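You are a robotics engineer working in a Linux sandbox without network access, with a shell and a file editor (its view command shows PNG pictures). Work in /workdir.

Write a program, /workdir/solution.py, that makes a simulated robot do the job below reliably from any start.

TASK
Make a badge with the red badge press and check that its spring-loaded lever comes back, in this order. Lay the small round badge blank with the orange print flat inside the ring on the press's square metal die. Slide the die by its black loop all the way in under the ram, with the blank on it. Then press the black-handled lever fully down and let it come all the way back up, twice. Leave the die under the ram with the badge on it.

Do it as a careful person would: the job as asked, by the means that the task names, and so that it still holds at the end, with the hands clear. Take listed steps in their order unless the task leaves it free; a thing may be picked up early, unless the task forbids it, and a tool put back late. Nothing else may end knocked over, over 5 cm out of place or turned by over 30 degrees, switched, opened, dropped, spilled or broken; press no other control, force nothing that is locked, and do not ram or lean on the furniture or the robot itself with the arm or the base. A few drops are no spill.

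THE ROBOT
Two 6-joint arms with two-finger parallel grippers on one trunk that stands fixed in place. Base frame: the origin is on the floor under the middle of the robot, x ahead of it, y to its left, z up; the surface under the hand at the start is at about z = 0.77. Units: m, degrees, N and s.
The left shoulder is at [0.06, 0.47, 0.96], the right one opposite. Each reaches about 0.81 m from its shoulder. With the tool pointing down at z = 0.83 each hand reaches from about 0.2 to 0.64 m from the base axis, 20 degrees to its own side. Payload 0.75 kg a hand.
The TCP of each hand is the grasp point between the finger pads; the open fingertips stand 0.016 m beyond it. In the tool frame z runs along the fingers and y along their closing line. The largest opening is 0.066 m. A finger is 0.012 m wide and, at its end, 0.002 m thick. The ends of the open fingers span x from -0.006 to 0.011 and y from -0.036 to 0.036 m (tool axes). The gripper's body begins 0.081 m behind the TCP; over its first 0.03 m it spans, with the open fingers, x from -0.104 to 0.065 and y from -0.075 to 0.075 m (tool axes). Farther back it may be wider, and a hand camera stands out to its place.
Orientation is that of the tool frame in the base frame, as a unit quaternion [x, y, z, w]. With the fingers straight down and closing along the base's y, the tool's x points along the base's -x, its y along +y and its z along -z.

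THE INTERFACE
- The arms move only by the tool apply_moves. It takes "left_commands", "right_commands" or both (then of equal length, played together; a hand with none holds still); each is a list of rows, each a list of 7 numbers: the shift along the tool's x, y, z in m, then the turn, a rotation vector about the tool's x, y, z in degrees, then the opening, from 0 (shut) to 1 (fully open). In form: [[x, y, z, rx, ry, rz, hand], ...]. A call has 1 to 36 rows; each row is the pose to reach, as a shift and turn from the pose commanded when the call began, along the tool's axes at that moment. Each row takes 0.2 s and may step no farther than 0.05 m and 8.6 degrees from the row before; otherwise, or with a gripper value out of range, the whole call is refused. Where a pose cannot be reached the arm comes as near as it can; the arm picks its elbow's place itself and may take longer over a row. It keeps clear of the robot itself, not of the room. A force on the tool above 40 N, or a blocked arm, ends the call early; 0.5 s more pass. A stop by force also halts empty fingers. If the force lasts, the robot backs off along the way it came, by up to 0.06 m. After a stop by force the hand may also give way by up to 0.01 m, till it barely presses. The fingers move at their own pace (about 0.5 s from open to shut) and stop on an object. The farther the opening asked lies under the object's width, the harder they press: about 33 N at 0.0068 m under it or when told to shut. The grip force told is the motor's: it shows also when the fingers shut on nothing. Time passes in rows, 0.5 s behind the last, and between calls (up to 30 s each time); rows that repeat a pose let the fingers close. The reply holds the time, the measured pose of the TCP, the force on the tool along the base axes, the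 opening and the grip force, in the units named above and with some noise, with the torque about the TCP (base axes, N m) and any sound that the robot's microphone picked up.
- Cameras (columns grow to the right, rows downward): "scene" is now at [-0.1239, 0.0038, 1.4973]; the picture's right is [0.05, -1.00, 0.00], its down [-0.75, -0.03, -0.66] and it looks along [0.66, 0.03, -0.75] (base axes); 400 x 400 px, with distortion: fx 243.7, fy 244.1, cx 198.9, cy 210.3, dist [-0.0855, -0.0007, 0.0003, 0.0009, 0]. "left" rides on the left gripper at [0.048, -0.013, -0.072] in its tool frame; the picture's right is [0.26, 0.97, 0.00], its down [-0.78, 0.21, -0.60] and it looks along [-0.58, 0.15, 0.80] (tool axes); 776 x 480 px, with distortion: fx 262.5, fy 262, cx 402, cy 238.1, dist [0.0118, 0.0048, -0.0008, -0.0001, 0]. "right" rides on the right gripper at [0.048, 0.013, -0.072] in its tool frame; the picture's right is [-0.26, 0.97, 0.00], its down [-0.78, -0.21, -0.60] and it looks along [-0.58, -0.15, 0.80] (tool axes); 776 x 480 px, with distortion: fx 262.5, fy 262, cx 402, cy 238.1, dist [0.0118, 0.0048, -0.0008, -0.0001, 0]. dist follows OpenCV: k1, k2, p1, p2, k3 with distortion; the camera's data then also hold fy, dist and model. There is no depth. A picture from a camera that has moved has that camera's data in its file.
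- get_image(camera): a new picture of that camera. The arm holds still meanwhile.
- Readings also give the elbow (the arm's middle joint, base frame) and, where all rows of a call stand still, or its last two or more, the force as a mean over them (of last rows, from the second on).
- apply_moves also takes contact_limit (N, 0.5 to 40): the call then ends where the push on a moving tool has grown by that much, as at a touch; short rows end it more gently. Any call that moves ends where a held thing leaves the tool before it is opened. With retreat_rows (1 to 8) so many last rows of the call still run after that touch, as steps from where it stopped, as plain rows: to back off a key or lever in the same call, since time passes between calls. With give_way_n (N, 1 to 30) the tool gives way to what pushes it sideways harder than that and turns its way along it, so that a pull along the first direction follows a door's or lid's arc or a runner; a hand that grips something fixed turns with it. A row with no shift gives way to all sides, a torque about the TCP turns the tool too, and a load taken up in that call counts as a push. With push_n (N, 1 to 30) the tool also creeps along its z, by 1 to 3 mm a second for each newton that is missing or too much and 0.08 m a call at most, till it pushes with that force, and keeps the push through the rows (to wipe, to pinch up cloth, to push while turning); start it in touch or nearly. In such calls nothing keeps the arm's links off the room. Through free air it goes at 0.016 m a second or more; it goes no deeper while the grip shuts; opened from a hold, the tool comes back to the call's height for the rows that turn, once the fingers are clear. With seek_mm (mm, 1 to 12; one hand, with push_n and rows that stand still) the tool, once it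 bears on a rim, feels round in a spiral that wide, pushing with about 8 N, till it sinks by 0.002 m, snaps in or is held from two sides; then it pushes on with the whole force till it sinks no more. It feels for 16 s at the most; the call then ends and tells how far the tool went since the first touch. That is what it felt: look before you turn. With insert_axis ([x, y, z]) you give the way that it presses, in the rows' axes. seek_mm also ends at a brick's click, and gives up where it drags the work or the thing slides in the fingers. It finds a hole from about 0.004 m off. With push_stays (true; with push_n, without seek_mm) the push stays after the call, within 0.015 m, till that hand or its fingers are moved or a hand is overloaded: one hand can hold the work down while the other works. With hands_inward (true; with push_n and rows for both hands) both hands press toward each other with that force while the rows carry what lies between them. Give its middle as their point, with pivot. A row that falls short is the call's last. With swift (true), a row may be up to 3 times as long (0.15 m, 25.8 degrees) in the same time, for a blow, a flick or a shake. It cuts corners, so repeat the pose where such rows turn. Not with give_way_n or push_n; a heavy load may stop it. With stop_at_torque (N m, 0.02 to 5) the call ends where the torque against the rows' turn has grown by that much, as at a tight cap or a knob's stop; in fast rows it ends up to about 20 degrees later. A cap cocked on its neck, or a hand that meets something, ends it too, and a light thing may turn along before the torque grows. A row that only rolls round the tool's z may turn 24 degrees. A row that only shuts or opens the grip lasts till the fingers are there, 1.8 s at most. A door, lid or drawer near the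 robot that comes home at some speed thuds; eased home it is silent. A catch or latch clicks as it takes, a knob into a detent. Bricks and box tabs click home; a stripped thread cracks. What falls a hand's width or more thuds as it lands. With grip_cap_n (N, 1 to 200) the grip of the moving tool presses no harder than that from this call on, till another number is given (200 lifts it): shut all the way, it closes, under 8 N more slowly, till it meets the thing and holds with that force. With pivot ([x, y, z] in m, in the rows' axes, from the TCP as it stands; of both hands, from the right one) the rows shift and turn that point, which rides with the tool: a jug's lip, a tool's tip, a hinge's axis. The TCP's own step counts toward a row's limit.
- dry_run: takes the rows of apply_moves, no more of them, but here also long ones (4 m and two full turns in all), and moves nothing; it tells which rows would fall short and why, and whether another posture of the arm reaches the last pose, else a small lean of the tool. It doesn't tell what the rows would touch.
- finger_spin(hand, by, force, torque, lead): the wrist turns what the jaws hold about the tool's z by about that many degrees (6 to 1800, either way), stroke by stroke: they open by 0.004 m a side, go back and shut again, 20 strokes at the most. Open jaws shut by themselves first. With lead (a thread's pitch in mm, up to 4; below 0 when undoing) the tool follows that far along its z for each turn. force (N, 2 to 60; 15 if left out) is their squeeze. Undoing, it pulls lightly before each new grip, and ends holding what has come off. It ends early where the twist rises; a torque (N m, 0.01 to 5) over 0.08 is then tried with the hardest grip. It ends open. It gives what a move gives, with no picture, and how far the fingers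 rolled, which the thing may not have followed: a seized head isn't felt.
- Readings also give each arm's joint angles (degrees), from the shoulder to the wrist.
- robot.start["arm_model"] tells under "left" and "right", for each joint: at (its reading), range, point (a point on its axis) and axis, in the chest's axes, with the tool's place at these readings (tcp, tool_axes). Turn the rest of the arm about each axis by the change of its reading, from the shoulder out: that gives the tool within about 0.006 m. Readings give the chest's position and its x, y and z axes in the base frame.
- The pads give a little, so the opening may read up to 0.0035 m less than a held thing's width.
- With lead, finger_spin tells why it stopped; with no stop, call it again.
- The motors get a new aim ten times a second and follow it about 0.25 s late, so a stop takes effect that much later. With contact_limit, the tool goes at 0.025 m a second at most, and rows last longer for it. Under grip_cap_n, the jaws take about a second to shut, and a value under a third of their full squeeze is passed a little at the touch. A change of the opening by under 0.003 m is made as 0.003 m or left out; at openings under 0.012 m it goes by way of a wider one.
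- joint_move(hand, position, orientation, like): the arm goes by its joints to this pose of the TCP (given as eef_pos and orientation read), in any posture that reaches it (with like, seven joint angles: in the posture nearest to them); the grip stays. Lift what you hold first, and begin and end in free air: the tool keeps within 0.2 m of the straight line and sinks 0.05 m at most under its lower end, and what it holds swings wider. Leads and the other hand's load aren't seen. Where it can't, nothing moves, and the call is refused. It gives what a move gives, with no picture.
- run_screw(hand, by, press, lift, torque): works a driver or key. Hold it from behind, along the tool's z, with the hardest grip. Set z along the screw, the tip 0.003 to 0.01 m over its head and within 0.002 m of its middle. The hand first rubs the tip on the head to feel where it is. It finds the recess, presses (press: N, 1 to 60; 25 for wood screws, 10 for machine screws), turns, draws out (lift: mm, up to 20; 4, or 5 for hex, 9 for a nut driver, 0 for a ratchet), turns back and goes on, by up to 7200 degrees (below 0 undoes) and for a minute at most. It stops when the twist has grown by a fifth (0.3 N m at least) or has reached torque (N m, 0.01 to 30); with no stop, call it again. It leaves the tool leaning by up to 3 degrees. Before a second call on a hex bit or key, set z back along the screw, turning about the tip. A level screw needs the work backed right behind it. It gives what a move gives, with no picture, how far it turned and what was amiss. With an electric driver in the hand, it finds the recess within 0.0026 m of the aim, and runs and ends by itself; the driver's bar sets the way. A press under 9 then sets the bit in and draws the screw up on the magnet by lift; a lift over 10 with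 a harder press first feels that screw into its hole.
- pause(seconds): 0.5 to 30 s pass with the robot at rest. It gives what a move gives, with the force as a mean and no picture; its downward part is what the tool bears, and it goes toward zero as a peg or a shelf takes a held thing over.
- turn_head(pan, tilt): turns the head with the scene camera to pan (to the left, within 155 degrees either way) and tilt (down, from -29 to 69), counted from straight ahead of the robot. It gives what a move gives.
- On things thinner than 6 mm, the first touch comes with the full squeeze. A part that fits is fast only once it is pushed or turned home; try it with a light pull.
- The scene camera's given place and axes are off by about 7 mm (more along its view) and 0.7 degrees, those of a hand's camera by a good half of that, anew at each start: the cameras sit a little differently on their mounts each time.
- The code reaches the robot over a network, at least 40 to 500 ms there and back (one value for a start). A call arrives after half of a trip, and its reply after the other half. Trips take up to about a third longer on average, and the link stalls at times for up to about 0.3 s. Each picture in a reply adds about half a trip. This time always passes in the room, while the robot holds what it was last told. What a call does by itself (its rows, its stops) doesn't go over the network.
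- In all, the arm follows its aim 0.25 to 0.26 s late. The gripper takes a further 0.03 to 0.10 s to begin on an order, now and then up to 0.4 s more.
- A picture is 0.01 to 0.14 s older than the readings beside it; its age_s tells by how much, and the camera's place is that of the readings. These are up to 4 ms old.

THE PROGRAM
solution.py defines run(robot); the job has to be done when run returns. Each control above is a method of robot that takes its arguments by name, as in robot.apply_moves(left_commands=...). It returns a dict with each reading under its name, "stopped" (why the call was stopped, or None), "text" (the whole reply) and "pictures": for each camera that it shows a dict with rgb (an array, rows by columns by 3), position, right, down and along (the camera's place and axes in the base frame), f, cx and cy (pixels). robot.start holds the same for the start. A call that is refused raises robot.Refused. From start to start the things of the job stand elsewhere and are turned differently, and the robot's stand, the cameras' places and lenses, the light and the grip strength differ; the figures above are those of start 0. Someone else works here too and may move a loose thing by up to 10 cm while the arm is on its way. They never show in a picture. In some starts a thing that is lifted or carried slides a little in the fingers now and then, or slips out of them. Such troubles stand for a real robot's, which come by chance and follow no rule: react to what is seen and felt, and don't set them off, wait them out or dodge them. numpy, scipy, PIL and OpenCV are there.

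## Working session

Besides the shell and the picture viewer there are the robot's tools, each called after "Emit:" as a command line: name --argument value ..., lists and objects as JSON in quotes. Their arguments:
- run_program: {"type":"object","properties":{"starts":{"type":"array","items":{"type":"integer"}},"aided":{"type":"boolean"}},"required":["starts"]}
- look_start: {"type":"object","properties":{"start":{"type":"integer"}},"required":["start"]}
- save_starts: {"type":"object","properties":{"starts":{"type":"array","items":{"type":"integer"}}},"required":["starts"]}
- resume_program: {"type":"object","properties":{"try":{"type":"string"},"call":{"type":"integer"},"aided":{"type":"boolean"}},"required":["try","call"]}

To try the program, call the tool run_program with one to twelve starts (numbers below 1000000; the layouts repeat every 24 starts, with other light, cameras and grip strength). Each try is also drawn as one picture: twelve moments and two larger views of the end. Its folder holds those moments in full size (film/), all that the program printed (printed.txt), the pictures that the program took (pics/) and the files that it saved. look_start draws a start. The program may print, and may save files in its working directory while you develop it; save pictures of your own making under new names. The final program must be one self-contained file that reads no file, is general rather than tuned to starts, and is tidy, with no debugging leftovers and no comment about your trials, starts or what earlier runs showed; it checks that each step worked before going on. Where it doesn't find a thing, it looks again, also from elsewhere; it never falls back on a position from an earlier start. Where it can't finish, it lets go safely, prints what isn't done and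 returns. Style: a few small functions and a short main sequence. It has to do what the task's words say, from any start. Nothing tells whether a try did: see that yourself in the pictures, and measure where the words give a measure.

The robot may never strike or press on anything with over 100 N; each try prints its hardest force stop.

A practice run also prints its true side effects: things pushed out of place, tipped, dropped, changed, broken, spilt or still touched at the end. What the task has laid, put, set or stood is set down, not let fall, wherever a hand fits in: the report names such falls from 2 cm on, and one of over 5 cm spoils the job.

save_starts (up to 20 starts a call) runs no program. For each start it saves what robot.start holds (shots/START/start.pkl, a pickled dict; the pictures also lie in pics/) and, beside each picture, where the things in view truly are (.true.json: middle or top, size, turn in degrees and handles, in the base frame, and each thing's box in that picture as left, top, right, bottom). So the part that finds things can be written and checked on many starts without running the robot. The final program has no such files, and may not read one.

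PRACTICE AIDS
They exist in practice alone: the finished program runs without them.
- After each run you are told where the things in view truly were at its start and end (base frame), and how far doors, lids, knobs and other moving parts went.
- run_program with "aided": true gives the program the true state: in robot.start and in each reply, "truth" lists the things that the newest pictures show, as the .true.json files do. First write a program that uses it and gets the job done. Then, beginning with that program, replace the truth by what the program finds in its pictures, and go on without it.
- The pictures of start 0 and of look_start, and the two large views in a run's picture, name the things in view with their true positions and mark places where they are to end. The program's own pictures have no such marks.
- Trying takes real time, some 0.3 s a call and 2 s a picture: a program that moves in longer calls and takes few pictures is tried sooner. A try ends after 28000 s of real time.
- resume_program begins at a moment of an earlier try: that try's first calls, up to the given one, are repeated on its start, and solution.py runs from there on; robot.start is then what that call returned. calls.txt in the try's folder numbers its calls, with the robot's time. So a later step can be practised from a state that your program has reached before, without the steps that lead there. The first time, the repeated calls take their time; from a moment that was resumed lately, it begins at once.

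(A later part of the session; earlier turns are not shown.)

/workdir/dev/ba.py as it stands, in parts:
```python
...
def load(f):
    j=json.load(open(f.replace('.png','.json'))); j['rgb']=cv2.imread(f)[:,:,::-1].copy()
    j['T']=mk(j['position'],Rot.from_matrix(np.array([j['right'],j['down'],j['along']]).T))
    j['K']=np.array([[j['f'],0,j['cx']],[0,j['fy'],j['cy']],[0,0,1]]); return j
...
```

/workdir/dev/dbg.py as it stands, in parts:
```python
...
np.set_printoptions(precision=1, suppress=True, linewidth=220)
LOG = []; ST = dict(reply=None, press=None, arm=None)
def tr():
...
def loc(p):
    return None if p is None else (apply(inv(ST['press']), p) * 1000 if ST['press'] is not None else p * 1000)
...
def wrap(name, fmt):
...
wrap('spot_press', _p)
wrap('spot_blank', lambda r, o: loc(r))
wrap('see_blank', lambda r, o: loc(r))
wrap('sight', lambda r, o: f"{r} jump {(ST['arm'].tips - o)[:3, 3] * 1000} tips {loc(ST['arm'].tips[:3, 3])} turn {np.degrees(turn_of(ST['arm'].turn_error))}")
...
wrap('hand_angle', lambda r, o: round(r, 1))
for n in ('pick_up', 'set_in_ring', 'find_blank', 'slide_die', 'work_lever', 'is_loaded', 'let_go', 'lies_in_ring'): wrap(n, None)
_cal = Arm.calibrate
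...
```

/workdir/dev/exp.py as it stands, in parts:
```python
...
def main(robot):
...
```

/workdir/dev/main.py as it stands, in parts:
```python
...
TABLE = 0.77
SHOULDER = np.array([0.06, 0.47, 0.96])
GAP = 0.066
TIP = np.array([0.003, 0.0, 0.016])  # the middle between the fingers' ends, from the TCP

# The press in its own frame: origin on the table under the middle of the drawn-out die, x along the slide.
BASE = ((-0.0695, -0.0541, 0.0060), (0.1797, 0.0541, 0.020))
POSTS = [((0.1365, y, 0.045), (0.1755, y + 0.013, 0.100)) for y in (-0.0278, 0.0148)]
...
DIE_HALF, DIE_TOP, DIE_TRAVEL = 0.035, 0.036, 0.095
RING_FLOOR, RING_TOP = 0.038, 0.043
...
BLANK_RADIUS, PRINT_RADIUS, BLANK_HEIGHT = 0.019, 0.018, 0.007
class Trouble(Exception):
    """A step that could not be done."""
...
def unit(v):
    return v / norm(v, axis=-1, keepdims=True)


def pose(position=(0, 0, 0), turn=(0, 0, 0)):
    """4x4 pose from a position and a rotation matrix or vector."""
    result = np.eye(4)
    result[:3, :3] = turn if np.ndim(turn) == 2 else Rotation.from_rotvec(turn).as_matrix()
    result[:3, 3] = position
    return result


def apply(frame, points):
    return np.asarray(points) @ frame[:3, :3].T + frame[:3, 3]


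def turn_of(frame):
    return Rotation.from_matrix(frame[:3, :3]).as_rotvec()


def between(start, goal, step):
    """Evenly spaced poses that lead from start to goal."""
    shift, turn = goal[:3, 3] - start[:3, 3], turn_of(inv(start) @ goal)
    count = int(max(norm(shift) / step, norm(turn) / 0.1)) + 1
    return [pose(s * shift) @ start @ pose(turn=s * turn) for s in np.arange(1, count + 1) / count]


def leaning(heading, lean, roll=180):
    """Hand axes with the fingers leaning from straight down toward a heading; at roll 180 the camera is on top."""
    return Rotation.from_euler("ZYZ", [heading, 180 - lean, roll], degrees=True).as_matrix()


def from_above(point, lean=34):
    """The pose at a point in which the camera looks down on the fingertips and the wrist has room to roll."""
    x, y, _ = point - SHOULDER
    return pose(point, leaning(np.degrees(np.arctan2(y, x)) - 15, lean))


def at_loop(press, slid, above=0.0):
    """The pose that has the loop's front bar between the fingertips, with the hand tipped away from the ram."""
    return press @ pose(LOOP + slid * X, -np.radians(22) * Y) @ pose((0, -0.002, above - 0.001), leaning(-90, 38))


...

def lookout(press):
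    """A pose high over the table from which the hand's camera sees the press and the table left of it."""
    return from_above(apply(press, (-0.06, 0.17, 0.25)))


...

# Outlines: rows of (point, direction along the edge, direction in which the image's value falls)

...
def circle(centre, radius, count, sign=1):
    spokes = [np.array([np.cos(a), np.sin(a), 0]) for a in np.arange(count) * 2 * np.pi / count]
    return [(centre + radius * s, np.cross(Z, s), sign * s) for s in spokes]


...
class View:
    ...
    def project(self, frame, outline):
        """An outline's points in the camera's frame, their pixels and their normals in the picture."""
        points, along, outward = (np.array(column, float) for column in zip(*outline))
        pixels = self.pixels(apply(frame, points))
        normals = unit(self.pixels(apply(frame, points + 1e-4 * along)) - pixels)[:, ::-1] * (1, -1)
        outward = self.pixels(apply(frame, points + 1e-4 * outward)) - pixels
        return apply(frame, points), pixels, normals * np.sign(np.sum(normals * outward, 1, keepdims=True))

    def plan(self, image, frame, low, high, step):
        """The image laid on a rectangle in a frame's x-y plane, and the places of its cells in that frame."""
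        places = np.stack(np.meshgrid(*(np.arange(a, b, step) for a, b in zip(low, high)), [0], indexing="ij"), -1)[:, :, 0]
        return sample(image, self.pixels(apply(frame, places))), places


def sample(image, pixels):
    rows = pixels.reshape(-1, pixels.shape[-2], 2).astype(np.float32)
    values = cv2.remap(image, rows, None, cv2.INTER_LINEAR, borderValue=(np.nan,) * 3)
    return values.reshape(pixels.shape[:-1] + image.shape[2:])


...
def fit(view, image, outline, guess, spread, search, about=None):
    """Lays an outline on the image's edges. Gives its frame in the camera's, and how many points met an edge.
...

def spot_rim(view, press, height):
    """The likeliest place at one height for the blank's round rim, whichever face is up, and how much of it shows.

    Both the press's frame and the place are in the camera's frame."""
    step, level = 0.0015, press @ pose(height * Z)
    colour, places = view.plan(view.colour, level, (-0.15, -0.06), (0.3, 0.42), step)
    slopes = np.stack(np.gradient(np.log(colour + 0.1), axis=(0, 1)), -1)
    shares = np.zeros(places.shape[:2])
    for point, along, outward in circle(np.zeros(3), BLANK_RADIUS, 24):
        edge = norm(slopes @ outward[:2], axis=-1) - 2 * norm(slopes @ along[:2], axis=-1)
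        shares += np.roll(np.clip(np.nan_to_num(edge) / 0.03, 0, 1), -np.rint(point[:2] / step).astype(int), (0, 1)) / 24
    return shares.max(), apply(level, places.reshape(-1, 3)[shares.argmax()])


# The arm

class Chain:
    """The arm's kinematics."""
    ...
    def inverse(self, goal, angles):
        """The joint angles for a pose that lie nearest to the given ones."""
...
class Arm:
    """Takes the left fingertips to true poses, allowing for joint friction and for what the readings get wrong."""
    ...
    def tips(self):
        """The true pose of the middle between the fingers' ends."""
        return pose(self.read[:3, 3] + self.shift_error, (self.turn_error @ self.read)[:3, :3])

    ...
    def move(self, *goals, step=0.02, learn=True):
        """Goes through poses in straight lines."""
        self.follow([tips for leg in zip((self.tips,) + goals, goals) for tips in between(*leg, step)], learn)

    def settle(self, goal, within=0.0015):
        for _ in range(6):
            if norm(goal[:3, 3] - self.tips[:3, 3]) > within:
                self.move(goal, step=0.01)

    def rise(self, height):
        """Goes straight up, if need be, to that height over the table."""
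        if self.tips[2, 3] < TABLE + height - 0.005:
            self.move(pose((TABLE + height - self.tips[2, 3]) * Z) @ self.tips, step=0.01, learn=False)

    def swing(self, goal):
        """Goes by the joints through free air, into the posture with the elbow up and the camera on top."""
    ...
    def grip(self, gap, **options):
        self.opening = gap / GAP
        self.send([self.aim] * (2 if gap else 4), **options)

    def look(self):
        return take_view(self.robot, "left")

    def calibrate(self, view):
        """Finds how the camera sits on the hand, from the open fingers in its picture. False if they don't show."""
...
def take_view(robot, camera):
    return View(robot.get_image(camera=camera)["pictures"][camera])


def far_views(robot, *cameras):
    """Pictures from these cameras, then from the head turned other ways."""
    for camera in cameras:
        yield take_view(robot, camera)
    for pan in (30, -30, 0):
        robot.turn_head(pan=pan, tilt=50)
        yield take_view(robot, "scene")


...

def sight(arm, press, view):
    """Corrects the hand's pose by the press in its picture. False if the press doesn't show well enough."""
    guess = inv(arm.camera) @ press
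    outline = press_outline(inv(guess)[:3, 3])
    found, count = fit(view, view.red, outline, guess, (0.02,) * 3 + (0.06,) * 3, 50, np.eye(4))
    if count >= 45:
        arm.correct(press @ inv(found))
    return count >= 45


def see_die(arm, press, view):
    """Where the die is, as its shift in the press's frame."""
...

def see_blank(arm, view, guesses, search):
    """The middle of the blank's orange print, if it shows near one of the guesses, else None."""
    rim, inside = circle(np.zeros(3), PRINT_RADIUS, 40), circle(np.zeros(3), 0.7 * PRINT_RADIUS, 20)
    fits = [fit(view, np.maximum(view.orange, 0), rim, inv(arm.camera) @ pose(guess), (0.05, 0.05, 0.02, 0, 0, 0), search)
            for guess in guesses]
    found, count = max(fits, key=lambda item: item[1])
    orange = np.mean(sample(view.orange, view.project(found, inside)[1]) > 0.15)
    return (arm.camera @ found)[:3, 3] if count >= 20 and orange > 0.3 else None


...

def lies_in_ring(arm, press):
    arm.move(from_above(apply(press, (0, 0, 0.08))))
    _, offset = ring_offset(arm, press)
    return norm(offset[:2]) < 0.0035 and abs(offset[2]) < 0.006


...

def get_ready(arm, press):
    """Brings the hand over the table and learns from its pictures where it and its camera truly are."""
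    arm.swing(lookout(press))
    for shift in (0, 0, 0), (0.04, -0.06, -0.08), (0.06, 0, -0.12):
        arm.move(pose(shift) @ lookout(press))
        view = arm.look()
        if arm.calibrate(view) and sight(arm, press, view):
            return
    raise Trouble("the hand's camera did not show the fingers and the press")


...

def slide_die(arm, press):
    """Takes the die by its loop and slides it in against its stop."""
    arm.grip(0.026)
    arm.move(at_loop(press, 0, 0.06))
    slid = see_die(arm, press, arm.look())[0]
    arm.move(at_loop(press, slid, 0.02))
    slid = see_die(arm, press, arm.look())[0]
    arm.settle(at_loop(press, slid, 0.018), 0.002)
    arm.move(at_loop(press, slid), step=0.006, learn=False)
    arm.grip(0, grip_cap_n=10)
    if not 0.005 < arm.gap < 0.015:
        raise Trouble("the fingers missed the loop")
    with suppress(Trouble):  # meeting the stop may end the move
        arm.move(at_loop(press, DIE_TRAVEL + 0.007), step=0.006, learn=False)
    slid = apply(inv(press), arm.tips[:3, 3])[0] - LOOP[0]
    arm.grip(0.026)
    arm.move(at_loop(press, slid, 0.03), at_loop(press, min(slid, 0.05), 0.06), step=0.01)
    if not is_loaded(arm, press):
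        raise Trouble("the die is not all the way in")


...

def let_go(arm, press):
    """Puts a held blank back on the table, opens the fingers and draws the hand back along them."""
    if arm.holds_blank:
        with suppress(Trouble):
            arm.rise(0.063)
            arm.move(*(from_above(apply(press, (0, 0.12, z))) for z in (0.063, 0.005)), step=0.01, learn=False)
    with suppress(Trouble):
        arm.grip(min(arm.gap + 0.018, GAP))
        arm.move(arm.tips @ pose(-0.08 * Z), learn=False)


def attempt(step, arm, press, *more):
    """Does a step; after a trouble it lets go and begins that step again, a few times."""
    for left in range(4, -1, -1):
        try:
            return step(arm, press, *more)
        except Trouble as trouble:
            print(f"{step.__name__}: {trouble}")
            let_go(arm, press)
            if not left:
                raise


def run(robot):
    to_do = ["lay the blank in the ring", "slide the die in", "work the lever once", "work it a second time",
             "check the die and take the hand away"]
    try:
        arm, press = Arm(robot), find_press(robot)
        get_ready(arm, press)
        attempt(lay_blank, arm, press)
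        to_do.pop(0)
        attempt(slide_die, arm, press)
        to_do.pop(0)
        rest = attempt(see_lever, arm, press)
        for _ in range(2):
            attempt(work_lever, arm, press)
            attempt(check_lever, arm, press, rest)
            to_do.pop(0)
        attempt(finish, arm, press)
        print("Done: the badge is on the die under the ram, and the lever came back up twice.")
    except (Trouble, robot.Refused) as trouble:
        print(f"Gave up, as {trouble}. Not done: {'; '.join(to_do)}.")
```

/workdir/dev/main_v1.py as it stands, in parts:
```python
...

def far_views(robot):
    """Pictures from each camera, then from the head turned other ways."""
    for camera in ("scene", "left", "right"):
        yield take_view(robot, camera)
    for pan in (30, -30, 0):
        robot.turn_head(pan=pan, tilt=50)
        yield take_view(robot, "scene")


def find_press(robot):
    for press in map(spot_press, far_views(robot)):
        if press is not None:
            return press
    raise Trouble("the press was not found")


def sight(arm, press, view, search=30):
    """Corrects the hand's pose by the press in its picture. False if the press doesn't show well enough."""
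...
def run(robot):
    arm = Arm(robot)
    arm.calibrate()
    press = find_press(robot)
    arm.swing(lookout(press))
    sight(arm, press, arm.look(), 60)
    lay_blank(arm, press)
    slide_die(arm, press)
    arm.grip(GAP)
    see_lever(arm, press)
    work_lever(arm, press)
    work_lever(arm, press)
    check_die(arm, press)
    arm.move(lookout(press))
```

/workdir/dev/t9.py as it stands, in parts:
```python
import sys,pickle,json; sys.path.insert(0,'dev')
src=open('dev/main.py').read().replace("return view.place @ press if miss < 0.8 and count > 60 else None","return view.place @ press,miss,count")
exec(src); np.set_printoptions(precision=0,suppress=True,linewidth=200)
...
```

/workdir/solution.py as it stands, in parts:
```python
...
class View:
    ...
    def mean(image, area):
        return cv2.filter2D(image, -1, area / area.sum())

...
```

```bash
cd /workdir && python3 - <<'E'
s=open('dev/main.py').read()
def rep(a,b):
    global s
    assert s.count(a)==1,(a,s.count(a)); s=s.replace(a,b)
def repf(name,new,nxt):
    global s
    i=s.index(name); j=s.index(nxt,i); s=s[:i]+new+s[j:]
rep('''TIP = np.array([0.003, 0.0, 0.016])  # the middle between the fingers' ends, from the TCP
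''','''TIP = np.array([0.003, 0.0, 0.016])  # the middle between the fingers' ends, from the TCP
HAND, REACH = 0.216, 0.55  # from the fingers' ends to the wrist, and from there to the shoulder without strain
LEAN = 40  # degrees of the fingers from straight down at which the hand's camera looks down
''')
repf("def from_above(",'''def from_above(point, heading=0):
    """The leaning pose at a point, nearest to a heading that leaves the wrist in reach and with room to roll."""
    x, y, _ = point - SHOULDER
    outward, far, back = np.degrees(np.arctan2(y, x)), np.hypot(x, y), HAND * np.sin(np.radians(LEAN))
    most = np.degrees(np.arccos(np.clip((far ** 2 + back ** 2 - REACH ** 2) / (2 * far * back), -1, 1)))
    return pose(point, leaning(outward - max(min(outward - heading, most), 14), LEAN))


''',"def at_loop(")
rep("pose((0, -0.002, above - 0.001), leaning(-90, 38))","pose((0, -0.008, above + 0.002), leaning(-90, 38))")
repf("def lookout(",'''def lookout(press, place=(0, 0.15, 0.19)):
    """A pose high over the table from which the hand's camera sees the press and the table left of it."""
    return from_above(apply(press, place))


def hover(press, place, height):
    """The pose from which the fingers' lower corners take the blank at a place: square to the press if near it."""
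    x, y, z = apply(inv(press), place)
    square = np.degrees(turn_of(press)[2]) - 85 + 2500 * max(abs(y) - 0.078, 0)
    goal = from_above(place + height * Z, square if x > 0.04 or z < DIE_TOP else 0)
    return pose(0.004 * unit(goal[:3, 2] * (X + Y))) @ goal


''',"# Outlines: rows")
repf("def spot_rim(",'''def spot_rim(view, level):
    """Where a round rim of the blank's size shows in a level frame, whichever face is up, or None."""
    step = 0.002
    colour, places = view.plan(view.colour, level, (-0.15, -0.06), (0.32, 0.44), step)
    slopes, lit = np.stack(np.gradient(colour, axis=(0, 1)), -1), colour[..., 0] > 0.4

    def at(image, offset):
        return np.roll(image, -np.rint(offset[:2] / step).astype(int), (0, 1))

    edges = []
    for point, along, outward in circle(np.zeros(3), BLANK_RADIUS, 24):
        edge = np.nan_to_num(norm(slopes @ outward[:2], axis=-1) - 2 * norm(slopes @ along[:2], axis=-1))
        edges.append(at(np.clip(edge / 0.03, 0, 1), point) * at(lit, 1.4 * point))
    shares = np.mean(edges, axis=0)
    return places.reshape(-1, 3)[shares.argmax()] if shares.max() > 0.62 else None


''',"# The arm")
repf("def far_views(",'''def far_views(robot):
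    """Pictures from each camera, then from the head turned other ways."""
    for camera in ("scene", "left", "right"):
        yield take_view(robot, camera)
    for pan in (30, -30, 0):
        robot.turn_head(pan=pan, tilt=50)
        yield take_view(robot, "scene")


def find_press(robot):
    for press in map(spot_press, far_views(robot)):
        if press is not None:
            return press
    raise Trouble("the press was not found")


''',"def sight(")
repf("def see_blank(",'''def see_disc(arm, view, image, radius, guesses, search):
    """The middle of a level disc near one of the guesses, or None, and whether it bears the orange print."""
    fits = [fit(view, image, circle(np.zeros(3), radius, 40), inv(arm.camera) @ pose(guess),
                (0.05, 0.05, 0.02, 0, 0, 0), search) for guess in guesses]
    found, count = max(fits, key=lambda item: item[1])
    inside = sample(view.orange, view.project(found, circle(np.zeros(3), 0.7 * radius, 20))[1])
    return (arm.camera @ found)[:3, 3] if count >= 15 else None, np.mean(inside > 0.15) > 0.3


def look_for_blank(arm, press):
    """The middle of the blank's top, or None, and whether its print is up. It may lie on the table or the press."""
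    view = arm.look()
    sight(arm, press, view)
    levels = [press @ pose((height + BLANK_HEIGHT) * Z) for height in (0, BASE[1][2], RING_FLOOR)]
    rims = [spot_rim(view, inv(arm.camera) @ level) for level in levels]
    guesses = [apply(level, rim) for level, rim in zip(levels, rims) if rim is not None]
    if not guesses:
        return None, False
    blank, print_up = see_disc(arm, view, view.orange, PRINT_RADIUS, guesses, 8)
    if blank is None or not print_up:
        return see_disc(arm, view, view.colour, BLANK_RADIUS, guesses, 4)
    return blank, True


def find_blank(arm, press):
    """Looks from several places over the table and the press, and then closely at what shows from there."""
    arm.grip(GAP)
    for place in (0, 0.15, 0.19), (0, 0.29, 0.19), (-0.02, 0.04, 0.11), (0.1, 0.2, 0.15), (-0.08, 0.22, 0.15):
        arm.move(lookout(press, place))
        blank, _ = look_for_blank(arm, press)
        if blank is not None:
            arm.move(hover(press, blank, 0.07))
            blank, _ = look_for_blank(arm, press)
        if blank is not None:
            return blank
    raise Trouble("the blank was not found")


def ring_offset(arm, press):
    """How far the die is slid in, and how far the blank's print is from where it lies when flat in the ring."""
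    view = arm.look()
    die = see_die(arm, press, view)
    home = apply(press, die + (RING_FLOOR + BLANK_HEIGHT) * Z)
    blank, print_up = see_disc(arm, view, view.orange, PRINT_RADIUS, [home, home + 0.012 * Z], 40)
    if blank is None or not print_up:
        raise Trouble("the blank's print was not seen at the die")
    return die[0], blank - home


''',"def lies_in_ring(")
repf("def get_ready(",'''def get_ready(arm):
    """Finds the press, and learns from the hand's pictures where the hand and its camera truly are."""
    press = find_press(arm.robot)
    arm.swing(lookout(press))
    arm.grip(GAP)
    for place in (0, 0.15, 0.19), (0.04, 0.13, 0.13), (-0.02, 0.1, 0.14):
        arm.move(lookout(press, place))
        view = arm.look()
        if arm.calibrate(view) and sight(arm, press, view):
            return press
    raise Trouble("the hand's camera did not show the fingers and the press")


def pick_up(arm, press, blank):
    """Closes in on the blank, looking again at each stop, and takes it by its rim. Tells whether its print is up."""
    arm.grip(0.056)
    for _ in range(6):
        arm.settle(hover(press, blank, 0.018), 0.002)
        before, (blank, print_up) = blank, look_for_blank(arm, press)
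        if blank is None:
            raise Trouble("the blank is no longer where it was")
        if norm((hover(press, blank, 0) - arm.tips)[:2, 3]) < 0.005:
            break
        if norm(blank - before) > 0.02:
            arm.rise(blank[2] - TABLE + 0.07)
            arm.move(hover(press, blank, 0.07))
    depth = TABLE + RING_TOP + 0.007 - blank[2] if blank[2] > TABLE + DIE_TOP else -0.003
    arm.settle(hover(press, blank, 0.015))
    arm.move(hover(press, blank, depth), step=0.006, learn=False)
    arm.grip(0, grip_cap_n=15)
    if not arm.holds_blank:
        raise Trouble("the fingers missed the blank")
    return print_up


def carry(arm, press, x, y):
    """Takes the held blank to a place left of the press, just high enough to clear what it lay on."""
    here = apply(inv(press), arm.tips[:3, 3]) + 0.014 * Z
    arm.rise(here[2])
    arm.move(*(from_above(apply(press, (a, b, here[2]))) for a, b in ((here[0], max(here[1], 0.11)), (x, y))))


def turn_over(arm, press):
    """Rolls the hand over low above the table, so that the blank leans past upright, and lets it tip onto its back."""
    def rolled(height, lean, roll):
        return press @ pose((0.06, 0.2, height), leaning(-70, lean, roll))

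    carry(arm, press, 0.06, 0.2)
    arm.move(rolled(0.04, LEAN, 180), rolled(0.04, LEAN, 270), rolled(0.045, 55, 360), rolled(0.045, 70, 360))
    arm.grip(0.056)
    arm.move(rolled(0.09, 55, 360), rolled(0.11, LEAN, 270), rolled(0.13, LEAN, 180))


def set_in_ring(arm, press):
    """Lifts the blank over the die, lines it up with the ring and lets go just over the ring's floor."""
    if norm(apply(inv(press), arm.tips[:3, 3])[:2]) > DIE_HALF:
        carry(arm, press, 0, 0.11)
    arm.rise(0.063)
    arm.move(from_above(apply(press, (0, 0, 0.063))))
    release = TABLE + RING_TOP + 0.007
    for _ in range(12):
        _, offset = ring_offset(arm, press)
        height, off = arm.tips[2, 3] - release, norm(offset[:2])
        if height < 0.004 and off < 0.002:
            return arm.grip(0.05)
        goal = from_above(np.r_[(arm.tips[:3, 3] - offset)[:2], release])
        if 0.004 < height < 0.014 and off < 0.002:
            arm.move(goal, step=0.004, learn=False)
        else:
            arm.settle(pose(0.009 * Z) @ goal, 0.001)
    raise Trouble("the blank could not be lined up with the ring")


def lay_blank(arm, press):
    blank = find_blank(arm, press)
    if norm(apply(inv(press), blank)[:2]) < 0.01 and lies_in_ring(arm, press):
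        return
    if not pick_up(arm, press, blank):
        turn_over(arm, press)
        raise Trouble("the blank had to be turned over first")
    set_in_ring(arm, press)
    arm.rise(0.08)
    if not lies_in_ring(arm, press):
        raise Trouble("the blank is not flat in the ring")


''',"def slide_die(")
rep("if not 0.005 < arm.gap < 0.015:","if not 0.005 < arm.gap < 0.02:")
repf("def let_go(",'''def let_go(arm, press):
    """Puts a held blank back on the table, opens the fingers and takes the hand clear of the press."""
    if arm.holds_blank:
        with suppress(Trouble):
            carry(arm, press, 0, 0.12)
            arm.move(from_above(apply(press, (0, 0.12, 0.007))), step=0.01, learn=False)
    with suppress(Trouble):
        arm.grip(min(arm.gap + 0.018, GAP))
        arm.move(arm.tips @ pose(-0.08 * Z), lookout(press), learn=False)


def attempt(step, arm, press, *more):
    """Does a step. After a trouble it lets go, finds the press anew and begins that step again, a few times."""
    for left in range(6, -1, -1):
        try:
            return step(arm, press, *more)
        except Trouble as trouble:
            print(f"{step.__name__}: {trouble}")
            let_go(arm, press)
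            if not left:
                raise
            press[:] = get_ready(arm)


''',"def run(")
rep('''        arm, press = Arm(robot), find_press(robot)
        get_ready(arm, press)
''','''        arm = Arm(robot)
        press = get_ready(arm)
''')
open('dev/main.py','w').write(s)
d=open('dev/dbg.py').read()
d=d.replace("wrap('spot_blank', lambda r, o: loc(r))\nwrap('see_blank', lambda r, o: loc(r))","wrap('see_disc', lambda r, o: (loc(r[0]), bool(r[1])))\nwrap('look_for_blank', lambda r, o: (loc(r[0]), bool(r[1])))")
d=d.replace("'let_go', 'lies_in_ring')","'let_go', 'lies_in_ring', 'turn_over', 'get_ready')")
d=d.replace("LOG = [];","""import builtins
_OUT = open('debug.txt', 'w')
def print(*a):
    builtins.print(*a, file=_OUT, flush=True)
    if not str(a[0]).startswith((' ', '=')): builtins.print(*a)
LOG = [];""")
open('dev/dbg.py','w').write(d)
E
cat dev/main.py dev/dbg.py > solution.py
cat > dev/t14.py <<'E'
import sys,pickle,numpy as np
sys.path.insert(0,'dev')
from main import *
np.set_printoptions(precision=0,suppress=True,linewidth=200)
ch=Chain(pickle.load(open('shots/2/start.pkl','rb')))
def go(goals):
    q=ch.inverse(goals[0]@pose(-TIP),np.radians((45,25,75,10,45,160))); Q=[q]
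    for a,b in zip(goals,goals[1:]):
        for T in between(a,b,0.01): q=ch.inverse(T@pose(-TIP),q); Q.append(q)
    Q=np.degrees(Q); return f'{Q.min(0)} {Q.max(0)} step {np.abs(np.diff(Q,axis=0)).max():.0f}'
for px in (0.47,0.52):
  for py in (-0.05,0,0.05):
    P=pose((px,py,TABLE)); r=lambda h,l,ro:P@pose((0.06,0.2,h),leaning(-70,l,ro))
    print(px,py,'flip',go([from_above(apply(P,(0.06,0.2,0.02))),r(0.04,40,180),r(0.04,40,270),r(0.045,55,360),r(0.045,70,360),r(0.09,55,360),r(0.11,40,270),r(0.13,40,180),lookout(P)]))
    print('      looks',go([lookout(P,p) for p in [(0,0.15,0.19),(0,0.29,0.19),(-0.02,0.04,0.11),(0.1,0.2,0.15),(-0.08,0.22,0.15),(0.04,0.13,0.13),(0,0,0.05),(0,0.11,0.02),(0,0.35,0.007)]]))
    print('      loop',go([from_above(apply(P,(0,0,0.08))),at_loop(P,0,0.06),at_loop(P,0),at_loop(P,0.102),at_loop(P,0.1,0.03)]))
E
python3 dev/t14.py
```

```text
0.47 -0.05 flip [  18.   16.   88.   23.   13. -145.] [ 37.  43. 102. 110.  52. 146.] step 9
      looks [16.  1. 70. 23. 11. 30.] [ 48.  47. 130. 132.  32. 146.] step 5
      loop [ 46.  35.  61.  21.  12. 103.] [ 56.  55.  88.  37.  30. 146.] step 3
0.47 0 flip [  11.   10.   94.   25.   12. -146.] [ 33.  42. 107. 105.  56. 143.] step 8
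      looks [10. -4. 84. 25. 12. 26.] [ 45.  40. 133. 136.  30. 143.] step 5
      loop [42. 28. 75. 29. 10. 69.] [ 53.  48. 100.  68.  24. 139.] step 5
0.47 0.05 flip [   4.    5.   97.   27.   12. -146.] [ 28.  41. 113. 100.  60. 141.] step 9
      looks [ 3. -9. 95. 27. 12. 23.] [ 41.  35. 136. 138.  28. 141.] step 5
      loop [37. 23. 85. 36. 12. 41.] [ 48.  43. 110.  92.  22. 131.] step 7
0.52 -0.05 flip [  16.   22.   73.   20.   16. -135.] [ 34.  49.  88. 103.  51. 149.] step 9
      looks [15.  8. 57. 20. 11. 47.] [ 45.  54. 119. 117.  36. 150.] step 4
      loop [ 42.  40.  40.  19.  18. 103.] [ 52.  65.  79.  34.  37. 151.] step 5
0.52 0 flip [  10.   17.   79.   22.   14. -136.] [ 30.  48.  95.  99.  55. 146.] step 8
      looks [ 9.  3. 72. 21. 11. 41.] [ 42.  46. 123. 123.  33. 148.] step 4
      loop [38. 33. 59. 24. 16. 81.] [ 48.  56.  91.  53.  31. 145.] step 6
0.52 0.05 flip [   4.   12.   83.   24.   13. -137.] [ 25.  47. 101.  95.  60. 144.] step 8
      looks [ 3. -1. 84. 23. 11. 37.] [ 38.  40. 128. 126.  31. 146.] step 5
      loop [34. 28. 71. 29. 16. 58.] [ 43.  50. 101.  72.  29. 139.] step 7
```

Emit:
run_program --starts '[22,16,2,7]' --aided true

```text
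start 22: the program ran to its end; ended at 187 s after 94 calls; force stops 0; side effects: none; picture: runs/009_start22/film.png
truly, at the start (base frame, m): badge blank middle [0.666, 0.209, 0.774], turned -75.0 degrees; badge die top [0.52, 0.0, 0.806], turned -90.0 degrees; badge die middle [0.514, 0.0, 0.798], slid to 0.0 (shut 0.0, open 0.095); badge press lever middle [0.609, 0.0, 0.955], turned to -0.0 degrees (shut 0.0, open 60.0); taper candle middle [0.683, -0.405, 1.103], turned 90.0 degrees
truly, at the end (base frame, m): badge blank middle [0.598, 0.013, 0.811], turned -106.0 degrees; badge die top [0.597, 0.013, 0.806], turned -97.0 degrees; badge die middle [0.591, 0.014, 0.798], slid to 0.0942 (shut 0.0, open 0.095); badge press lever middle [0.592, 0.014, 0.955], turned to -0.0 degrees (shut 0.0, open 60.0); badge press middle [0.558, 0.018, 0.832], turned -97.0 degrees; taper candle middle [0.683, -0.405, 1.103], turned 90.0 degrees
truly, parts that move: badge die slides from 0 (shut) to 95 (open) mm: 0 at the start, 0 to 95 on the way, 94.2 at the end; badge press lever turns from 0 (shut) to 60 (open) degrees: -0 at the start, -0 to 55.9 on the way, -0 at the end
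Done: the badge is on the die under the ram, and the lever came back up twice.

start 16: the program ran to its end; ended at 202 s after 93 calls; force stops 0; side effects: none; picture: runs/009_start16/film.png
truly, at the start (base frame, m): badge blank middle [0.578, 0.092, 0.774], turned 72.0 degrees; badge die top [0.47, 0.0, 0.806], turned -90.0 degrees; badge die middle [0.464, 0.0, 0.798], slid to 0.0 (shut 0.0, open 0.095); badge press lever middle [0.559, 0.0, 0.955], turned to -0.0 degrees (shut 0.0, open 60.0)
truly, at the end (base frame, m): badge blank middle [0.563, -0.001, 0.811], turned 58.0 degrees; badge die top [0.564, 0.0, 0.806], turned -90.0 degrees; badge die middle [0.558, 0.0, 0.798], slid to 0.0941 (shut 0.0, open 0.095); badge press lever middle [0.559, 0.0, 0.955], turned to -0.0 degrees (shut 0.0, open 60.0); badge press middle [0.525, 0.0, 0.832], turned -90.0 degrees
truly, parts that move: badge die slides from 0 (shut) to 95 (open) mm: 0 at the start, 0 to 95 on the way, 94.1 at the end; badge press lever turns from 0 (shut) to 60 (open) degrees: -0 at the start, -0 to 56.1 on the way, -0 at the end
slide_die: the die is not all the way in
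Done: the badge is on the die under the ram, and the lever came back up twice.

start 2: the program ran to its end; ended at 172 s after 75 calls; force stops 0; side effects: none; picture: runs/009_start2/film.png
truly, at the start (base frame, m): badge blank middle [0.518, 0.092, 0.774], turned 12.0 degrees; badge die top [0.47, 0.0, 0.806], turned -90.0 degrees; badge die middle [0.464, 0.0, 0.798], slid to 0.0 (shut 0.0, open 0.095); badge press lever middle [0.559, 0.0, 0.955], turned to -0.0 degrees (shut 0.0, open 60.0); taper candle middle [0.633, -0.405, 1.103], turned 90.0 degrees; taper candle middle [0.73, -0.39, 1.148], turned 90.0 degrees; taper candle middle [0.744, -0.487, 1.103], turned 90.0 degrees
truly, at the end (base frame, m): badge blank middle [0.565, -0.001, 0.811], turned 0.0 degrees; badge die top [0.564, 0.0, 0.806], turned -90.0 degrees; badge die middle [0.558, 0.0, 0.798], slid to 0.0943 (shut 0.0, open 0.095); badge press lever middle [0.559, 0.0, 0.955], turned to -0.0 degrees (shut 0.0, open 60.0); badge press middle [0.525, 0.0, 0.832], turned -90.0 degrees; taper candle middle [0.633, -0.405, 1.103], turned 90.0 degrees; taper candle middle [0.73, -0.39, 1.148], turned 90.0 degrees; taper candle middle [0.744, -0.487, 1.103], turned 90.0 degrees
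truly, parts that move: badge die slides from 0 (shut) to 95 (open) mm: 0 at the start, 0 to 95 on the way, 94.3 at the end; badge press lever turns from 0 (shut) to 60 (open) degrees: -0 at the start, -0 to 56.2 on the way, -0 at the end
Done: the badge is on the die under the ram, and the lever came back up twice.

start 7: the program ran to its end; ended at 212 s after 93 calls; force stops 1, the hardest at 40 N; side effects: none; picture: runs/009_start7/film.png
truly, at the start (base frame, m): badge blank middle [0.615, 0.105, 0.774], turned 77.0 degrees; badge die top [0.52, -0.05, 0.806], turned -90.0 degrees; badge die middle [0.514, -0.05, 0.798], slid to 0.0 (shut 0.0, open 0.095); badge press lever middle [0.609, -0.05, 0.955], turned to -0.0 degrees (shut 0.0, open 60.0)
truly, at the end (base frame, m): badge blank middle [0.596, -0.034, 0.811], turned 53.0 degrees; badge die top [0.595, -0.034, 0.806], turned -99.0 degrees; badge die middle [0.59, -0.033, 0.798], slid to 0.0942 (shut 0.0, open 0.095); badge press lever middle [0.59, -0.033, 0.955], turned to -0.0 degrees (shut 0.0, open 60.0); badge press middle [0.557, -0.028, 0.832], turned -99.0 degrees
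truly, parts that move: badge die slides from 0 (shut) to 95 (open) mm: 0 at the start, 0 to 95 on the way, 94.2 at the end; badge press lever turns from 0 (shut) to 60 (open) degrees: -0 at the start, -0 to 56 on the way, -0 at the end
Done: the badge is on the die under the ram, and the lever came back up twice.
```

```bash
cd /workdir && ls runs/009_start22 && python3 - <<'E'
import pickle
for r in ('009_start22','009_start7'):
    L=pickle.load(open(f'runs/{r}/log.pkl','rb'))
    print(r,[(i,[(t['pivot'][:2]) for t in e['truth'] if 'pivot' in t]) for i,(k,e) in enumerate(L)][6:])
E
sed -n '/== slide_die/,$p' runs/009_start7/debug.txt | grep -v "^ look\|see_disc\|hand_angle" | cut -c1-175 | head -70
```

```text
calls.txt
debug.txt
film
film.png
log.pkl
pics
printed.txt
solution.py
009_start22 [(6, [[0.675, 0.0]]), (7, [[0.675, 0.0]]), (8, [[0.675, 0.0]]), (9, [[0.675, 0.0]]), (10, [[0.675, 0.0]]), (11, [[0.675, 0.0]]), (12, [[0.675, 0.0]]), (13, [[0.675, 0.0]]), (14, [[0.675, 0.0]]), (15, [[0.672, 0.001]]), (16, [[0.657, 0.005]]), (17, [[0.657, 0.005]])]
009_start7 [(6, [[0.675, -0.05]]), (7, [[0.675, -0.05]]), (8, [[0.675, -0.05]]), (9, [[0.675, -0.05]]), (10, [[0.675, -0.05]]), (11, [[0.675, -0.05]]), (12, [[0.675, -0.05]]), (13, [[0.675, -0.05]]), (14, [[0.664, -0.047]]), (15, [[0.655, -0.044]]), (16, [[0.655, -0.044]])]
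== slide_die
   t 67 tips [-1.1  0.1 78. ] gap 26.5 F [ 18. -20.  -5.] TRUE slid 0.0 lever -0.0 blank [ 0.  1. 41.] tilt 0 
   t 72 tips [-84.2  -7.1  87.1] gap 26.5 F [ 13. -16.  -7.] TRUE slid 0.0 lever -0.0 blank [ 0.  1. 41.] tilt 0 
  sight [96] True jump [ 1.2  1.4 -0.7] tips [-83.   -5.7  86.4] turn [-1.6  1.4  0.8]
  see_die [96, 22] [ 0.8 -0.1 -0. ]
   t 75 tips [-70.   -8.9  50. ] gap 26.5 F [-11.  12.   6.] TRUE slid 0.0 lever -0.0 blank [ 0.  1. 41.] tilt 0 
  sight [87] True jump [ 1.5 -0.   0.3] tips [-68.4  -8.9  50.3] turn [-1.9  1.3  0.9]
  see_die [87, 24] [ 0.8 -0.1  0.1]
   t 76 tips [-68.4  -9.6  48.1] gap 26.5 F [-8.  7.  4.] TRUE slid 0.0 lever -0.0 blank [ 0.  1. 41.] tilt 0 
   t 78 tips [-68.3  -6.6  45.9] gap 26.5 F [ 13. -15.  -9.] TRUE slid 0.0 lever -0.0 blank [ 0.  1. 41.] tilt 0 
   t 79 tips [-69.3  -7.1  45.6] gap 26.5 F [ 13. -16.  -8.] TRUE slid 0.0 lever -0.0 blank [ 0.  1. 41.] tilt 0 
   t 80 tips [-62.   -7.   29.8] gap 26.5 F [-12.  12.   7.] TRUE slid 0.0 lever -0.0 blank [ 0.  1. 41.] tilt 0 
   t 83 tips [-60.1  -6.9  29.6] gap 9.9 F [-3.  5.  5.] TRUE slid 1.0 lever -0.0 blank [-0.  1. 42.] tilt 0 
   t 89 tips [36.4 -5.8 27.4] gap 10.1 F [ 15. -13.   1.] TRUE slid 95.0 lever -0.0 blank [94.  1. 42.] tilt 0 stopped in row 26 (left hand): the force on the tool passed its 
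   t 91 tips [38.6 -4.9 29.4] gap 26.0 F [ 14. -12.   2.] TRUE slid 95.0 lever -0.0 blank [94.  1. 41.] tilt 0 
   t 96 tips [-33.7  -9.1 104.4] gap 26.0 F [ 17. -18.  -5.] TRUE slid 95.0 lever -0.0 blank [94.  1. 41.] tilt 0 
== is_loaded
   t 100 tips [ 52.2  68.5 119.4] gap 26.0 F [-22.  16.  -0.] TRUE slid 95.0 lever -0.0 blank [94.  1. 41.] tilt 0 
  sight [81] True jump [-2.7 -1.4  4.2] tips [ 49.5  67.1 123.6] turn [-2.2  1.  -0.1]
  see_die [81, 31] [94.7  0.3  0.9]
  ring_offset [81, 31, 35, 34] [-0.6  1.3  6.1]
   t 103 tips [ 50.   67.6 123.7] gap 66.0 F [-6.  3. -1.] TRUE slid 95.0 lever -0.0 blank [94.  1. 41.] tilt 0 
   t 111 tips [ 37.1  64.8 229.5] gap 66.0 F [ 19. -14.  -4.] TRUE slid 95.0 lever -0.0 blank [94.  1. 41.] tilt 0 
   t 116 tips [ -4.8  53.9 351. ] gap 66.0 F [ 18. -11.  -2.] TRUE slid 95.0 lever -0.0 blank [94.  1. 41.] tilt 0 
  sight [80] True jump [9.8 7.  5.1] tips [  5.   61.  356.1] turn [-1.9  1.2  1.4]
  see_lever [80] 59.0
== work_lever
   t 124 tips [ 54.8 -24.8 287.4] gap 66.0 F [-20.  17.   2.] TRUE slid 95.0 lever -0.0 blank [94.  1. 41.] tilt 0 
   t 130 tips [-21.  -28.6 122.7] gap 66.0 F [ 4.  1. 14.] TRUE slid 95.0 lever 44.3 blank [94.  1. 41.] tilt 0 
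   t 132 tips [-20.8 -29.1 114.5] gap 66.0 F [-1.  4. 14.] TRUE slid 95.0 lever 46.3 blank [94.  1. 41.] tilt 0 
   t 133 tips [-20.4 -31.1 109.3] gap 66.0 F [ 2.  1. 14.] TRUE slid 95.0 lever 47.9 blank [94.  1. 41.] tilt 0 
   t 134 tips [-20.1 -31.8 103. ] gap 66.0 F [ 1.  1. 16.] TRUE slid 95.0 lever 49.8 blank [94.  1. 41.] tilt 0 
   t 135 tips [-18.9 -32.8  98.4] gap 66.0 F [ 5. -3. 14.] TRUE slid 95.0 lever 51.4 blank [94.  1. 41.] tilt 0 
   t 136 tips [-18.  -33.6  91.5] gap 66.0 F [ 0.  2. 16.] TRUE slid 95.0 lever 53.5 blank [94.  1. 41.] tilt 0 
   t 137 tips [-17.1 -34.   86.9] gap 66.0 F [-4.  4. 18.] TRUE slid 95.0 lever 55.0 blank [94.  1. 41.] tilt 0 
   t 138 tips [-14.7 -35.7  85.4] gap 66.0 F [-14.  11.  23.] TRUE slid 95.0 lever 55.7 blank [95.  1. 41.] tilt 1 
   t 140 tips [-11.8 -37.6  86.2] gap 66.0 F [-14.  14.  24.] TRUE slid 95.0 lever 56.0 blank [95.  1. 41.] tilt 0 
   t 148 tips [ 53.  -25.3 282.3] gap 66.0 F [-20.  16.   2.] TRUE slid 94.4 lever -0.0 blank [94.4  0.  41. ] tilt 0 
   t 149 tips [ 57.  -25.3 285.9] gap 66.0 F [-20.  15.   2.] TRUE slid 94.4 lever -0.0 blank [94.4  0.  41. ] tilt 0 
   t 150 tips [ 58.1 -25.3 285.8] gap 66.0 F [-19.  15.   3.] TRUE slid 94.4 lever -0.0 blank [94.4  0.  41. ] tilt 0 
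   t 156 tips [ -3.6  52.6 348.2] gap 66.0 F [ 17. -11.  -4.] TRUE slid 94.4 lever -0.0 blank [94.4  0.  41. ] tilt 0 
  sight [66] True jump [  6.5 -13.8   0. ] tips [  3.   38.9 348.3] turn [-2.2  0.9  6.2]
  see_lever [66] 58.5
== work_lever
   t 164 tips [ 55.6 -26.4 284.4] gap 66.0 F [-20.  16.   1.] TRUE slid 94.4 lever -0.0 blank [94.4  0.  41. ] tilt 0 
   t 171 tips [-21.6 -29.6 118.7] gap 66.0 F [ 9. -4. 14.] TRUE slid 94.4 lever 44.0 blank [94.4  0.  41. ] tilt 0 
   t 172 tips [-23.  -29.9 107.9] gap 66.0 F [-10.  12.  16.] TRUE slid 94.4 lever 46.6 blank [94.4  0.  41. ] tilt 0 
   t 173 tips [-20.5 -32.6 106.2] gap 66.0 F [ 5. -2. 15.] TRUE slid 94.4 lever 47.4 blank [94.4  0.  41. ] tilt 0 
   t 174 tips [-20. -33. 100.] gap 66.0 F [ 5. -1. 15.] TRUE slid 94.4 lever 49.4 blank [94.4  0.  41. ] tilt 0 
   t 175 tips [-19.3 -34.2  93. ] gap 66.0 F [ 4. -2. 15.] TRUE slid 94.4 lever 51.7 blank [94.4  0.  41. ] tilt 0 
   t 176 tips [-18.2 -33.7  86. ] gap 66.0 F [ 1.  1. 15.] TRUE slid 94.4 lever 54.0 blank [94.4  0.  41. ] tilt 0 
   t 178 tips [-16.9 -35.3  82.8] gap 66.0 F [-8.  5. 19.] TRUE slid 94.4 lever 55.2 blank [94.4  0.  41. ] tilt 1 
   t 179 tips [-15.2 -36.7  82.2] gap 66.0 F [-12.  10.  22.] TRUE slid 94.6 lever 55.8 blank [95.6  0.  41. ] tilt 1 
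   t 180 tips [-12.1 -38.8  82.7] gap 66.0 F [-14.  11.  25.] TRUE slid 94.8 lever 56.0 blank [95.8  0.  41. ] tilt 0 
   t 188 tips [ 57.  -25.1 279.6] gap 66.0 F [-22.  15.   2.] TRUE slid 94.2 lever -0.0 blank [95.2  0.  41. ] tilt 0 
   t 189 tips [ 57.3 -25.1 279.8] gap 66.0 F [-20.  13.   2.] TRUE slid 94.2 lever -0.0 blank [95.2  0.  41. ] tilt 0 
   t 195 tips [ -3.8  51.  343.6] gap 66.0 F [ 19. -11.  -4.] TRUE slid 94.2 lever -0.0 blank [95.2  0.  41. ] tilt 0 
  sight [71] True jump [  4.7 -14.8   0.7] tips [  1.   36.3 344.4] turn [-2.4  0.7 10.4]
  see_lever [71] 58.5
== is_loaded
   t 204 tips [ 44.4  66.1 141.7] gap 66.0 F [-18.  12.  -0.] TRUE slid 94.2 lever -0.0 blank [95.2  0.  41. ] tilt 0 
   t 206 tips [ 52.2  70.5 110.2] gap 66.0 F [-21.  14.   0.] TRUE slid 94.2 lever -0.0 blank [95.2  0.  41. ] tilt 0 
  sight [84] True jump [-14.2  -2.8  -4.7] tips [ 38.1  67.5 105.5] turn [-2.4  0.6  9.3]
  see_die [84, 31] [93.5  0.4  1.2]
  ring_offset [84, 31, 35, 35] [0.9 0.4 4.1]
   t 212 tips [  3.2 150.2 203.3] gap 66.0 F [14. -9. -3.] TRUE slid 94.2 lever -0.0 blank [95.2  0.  41. ] tilt 0 
Done: the badge is on the die under the ram, and the lever came back up twice.
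```

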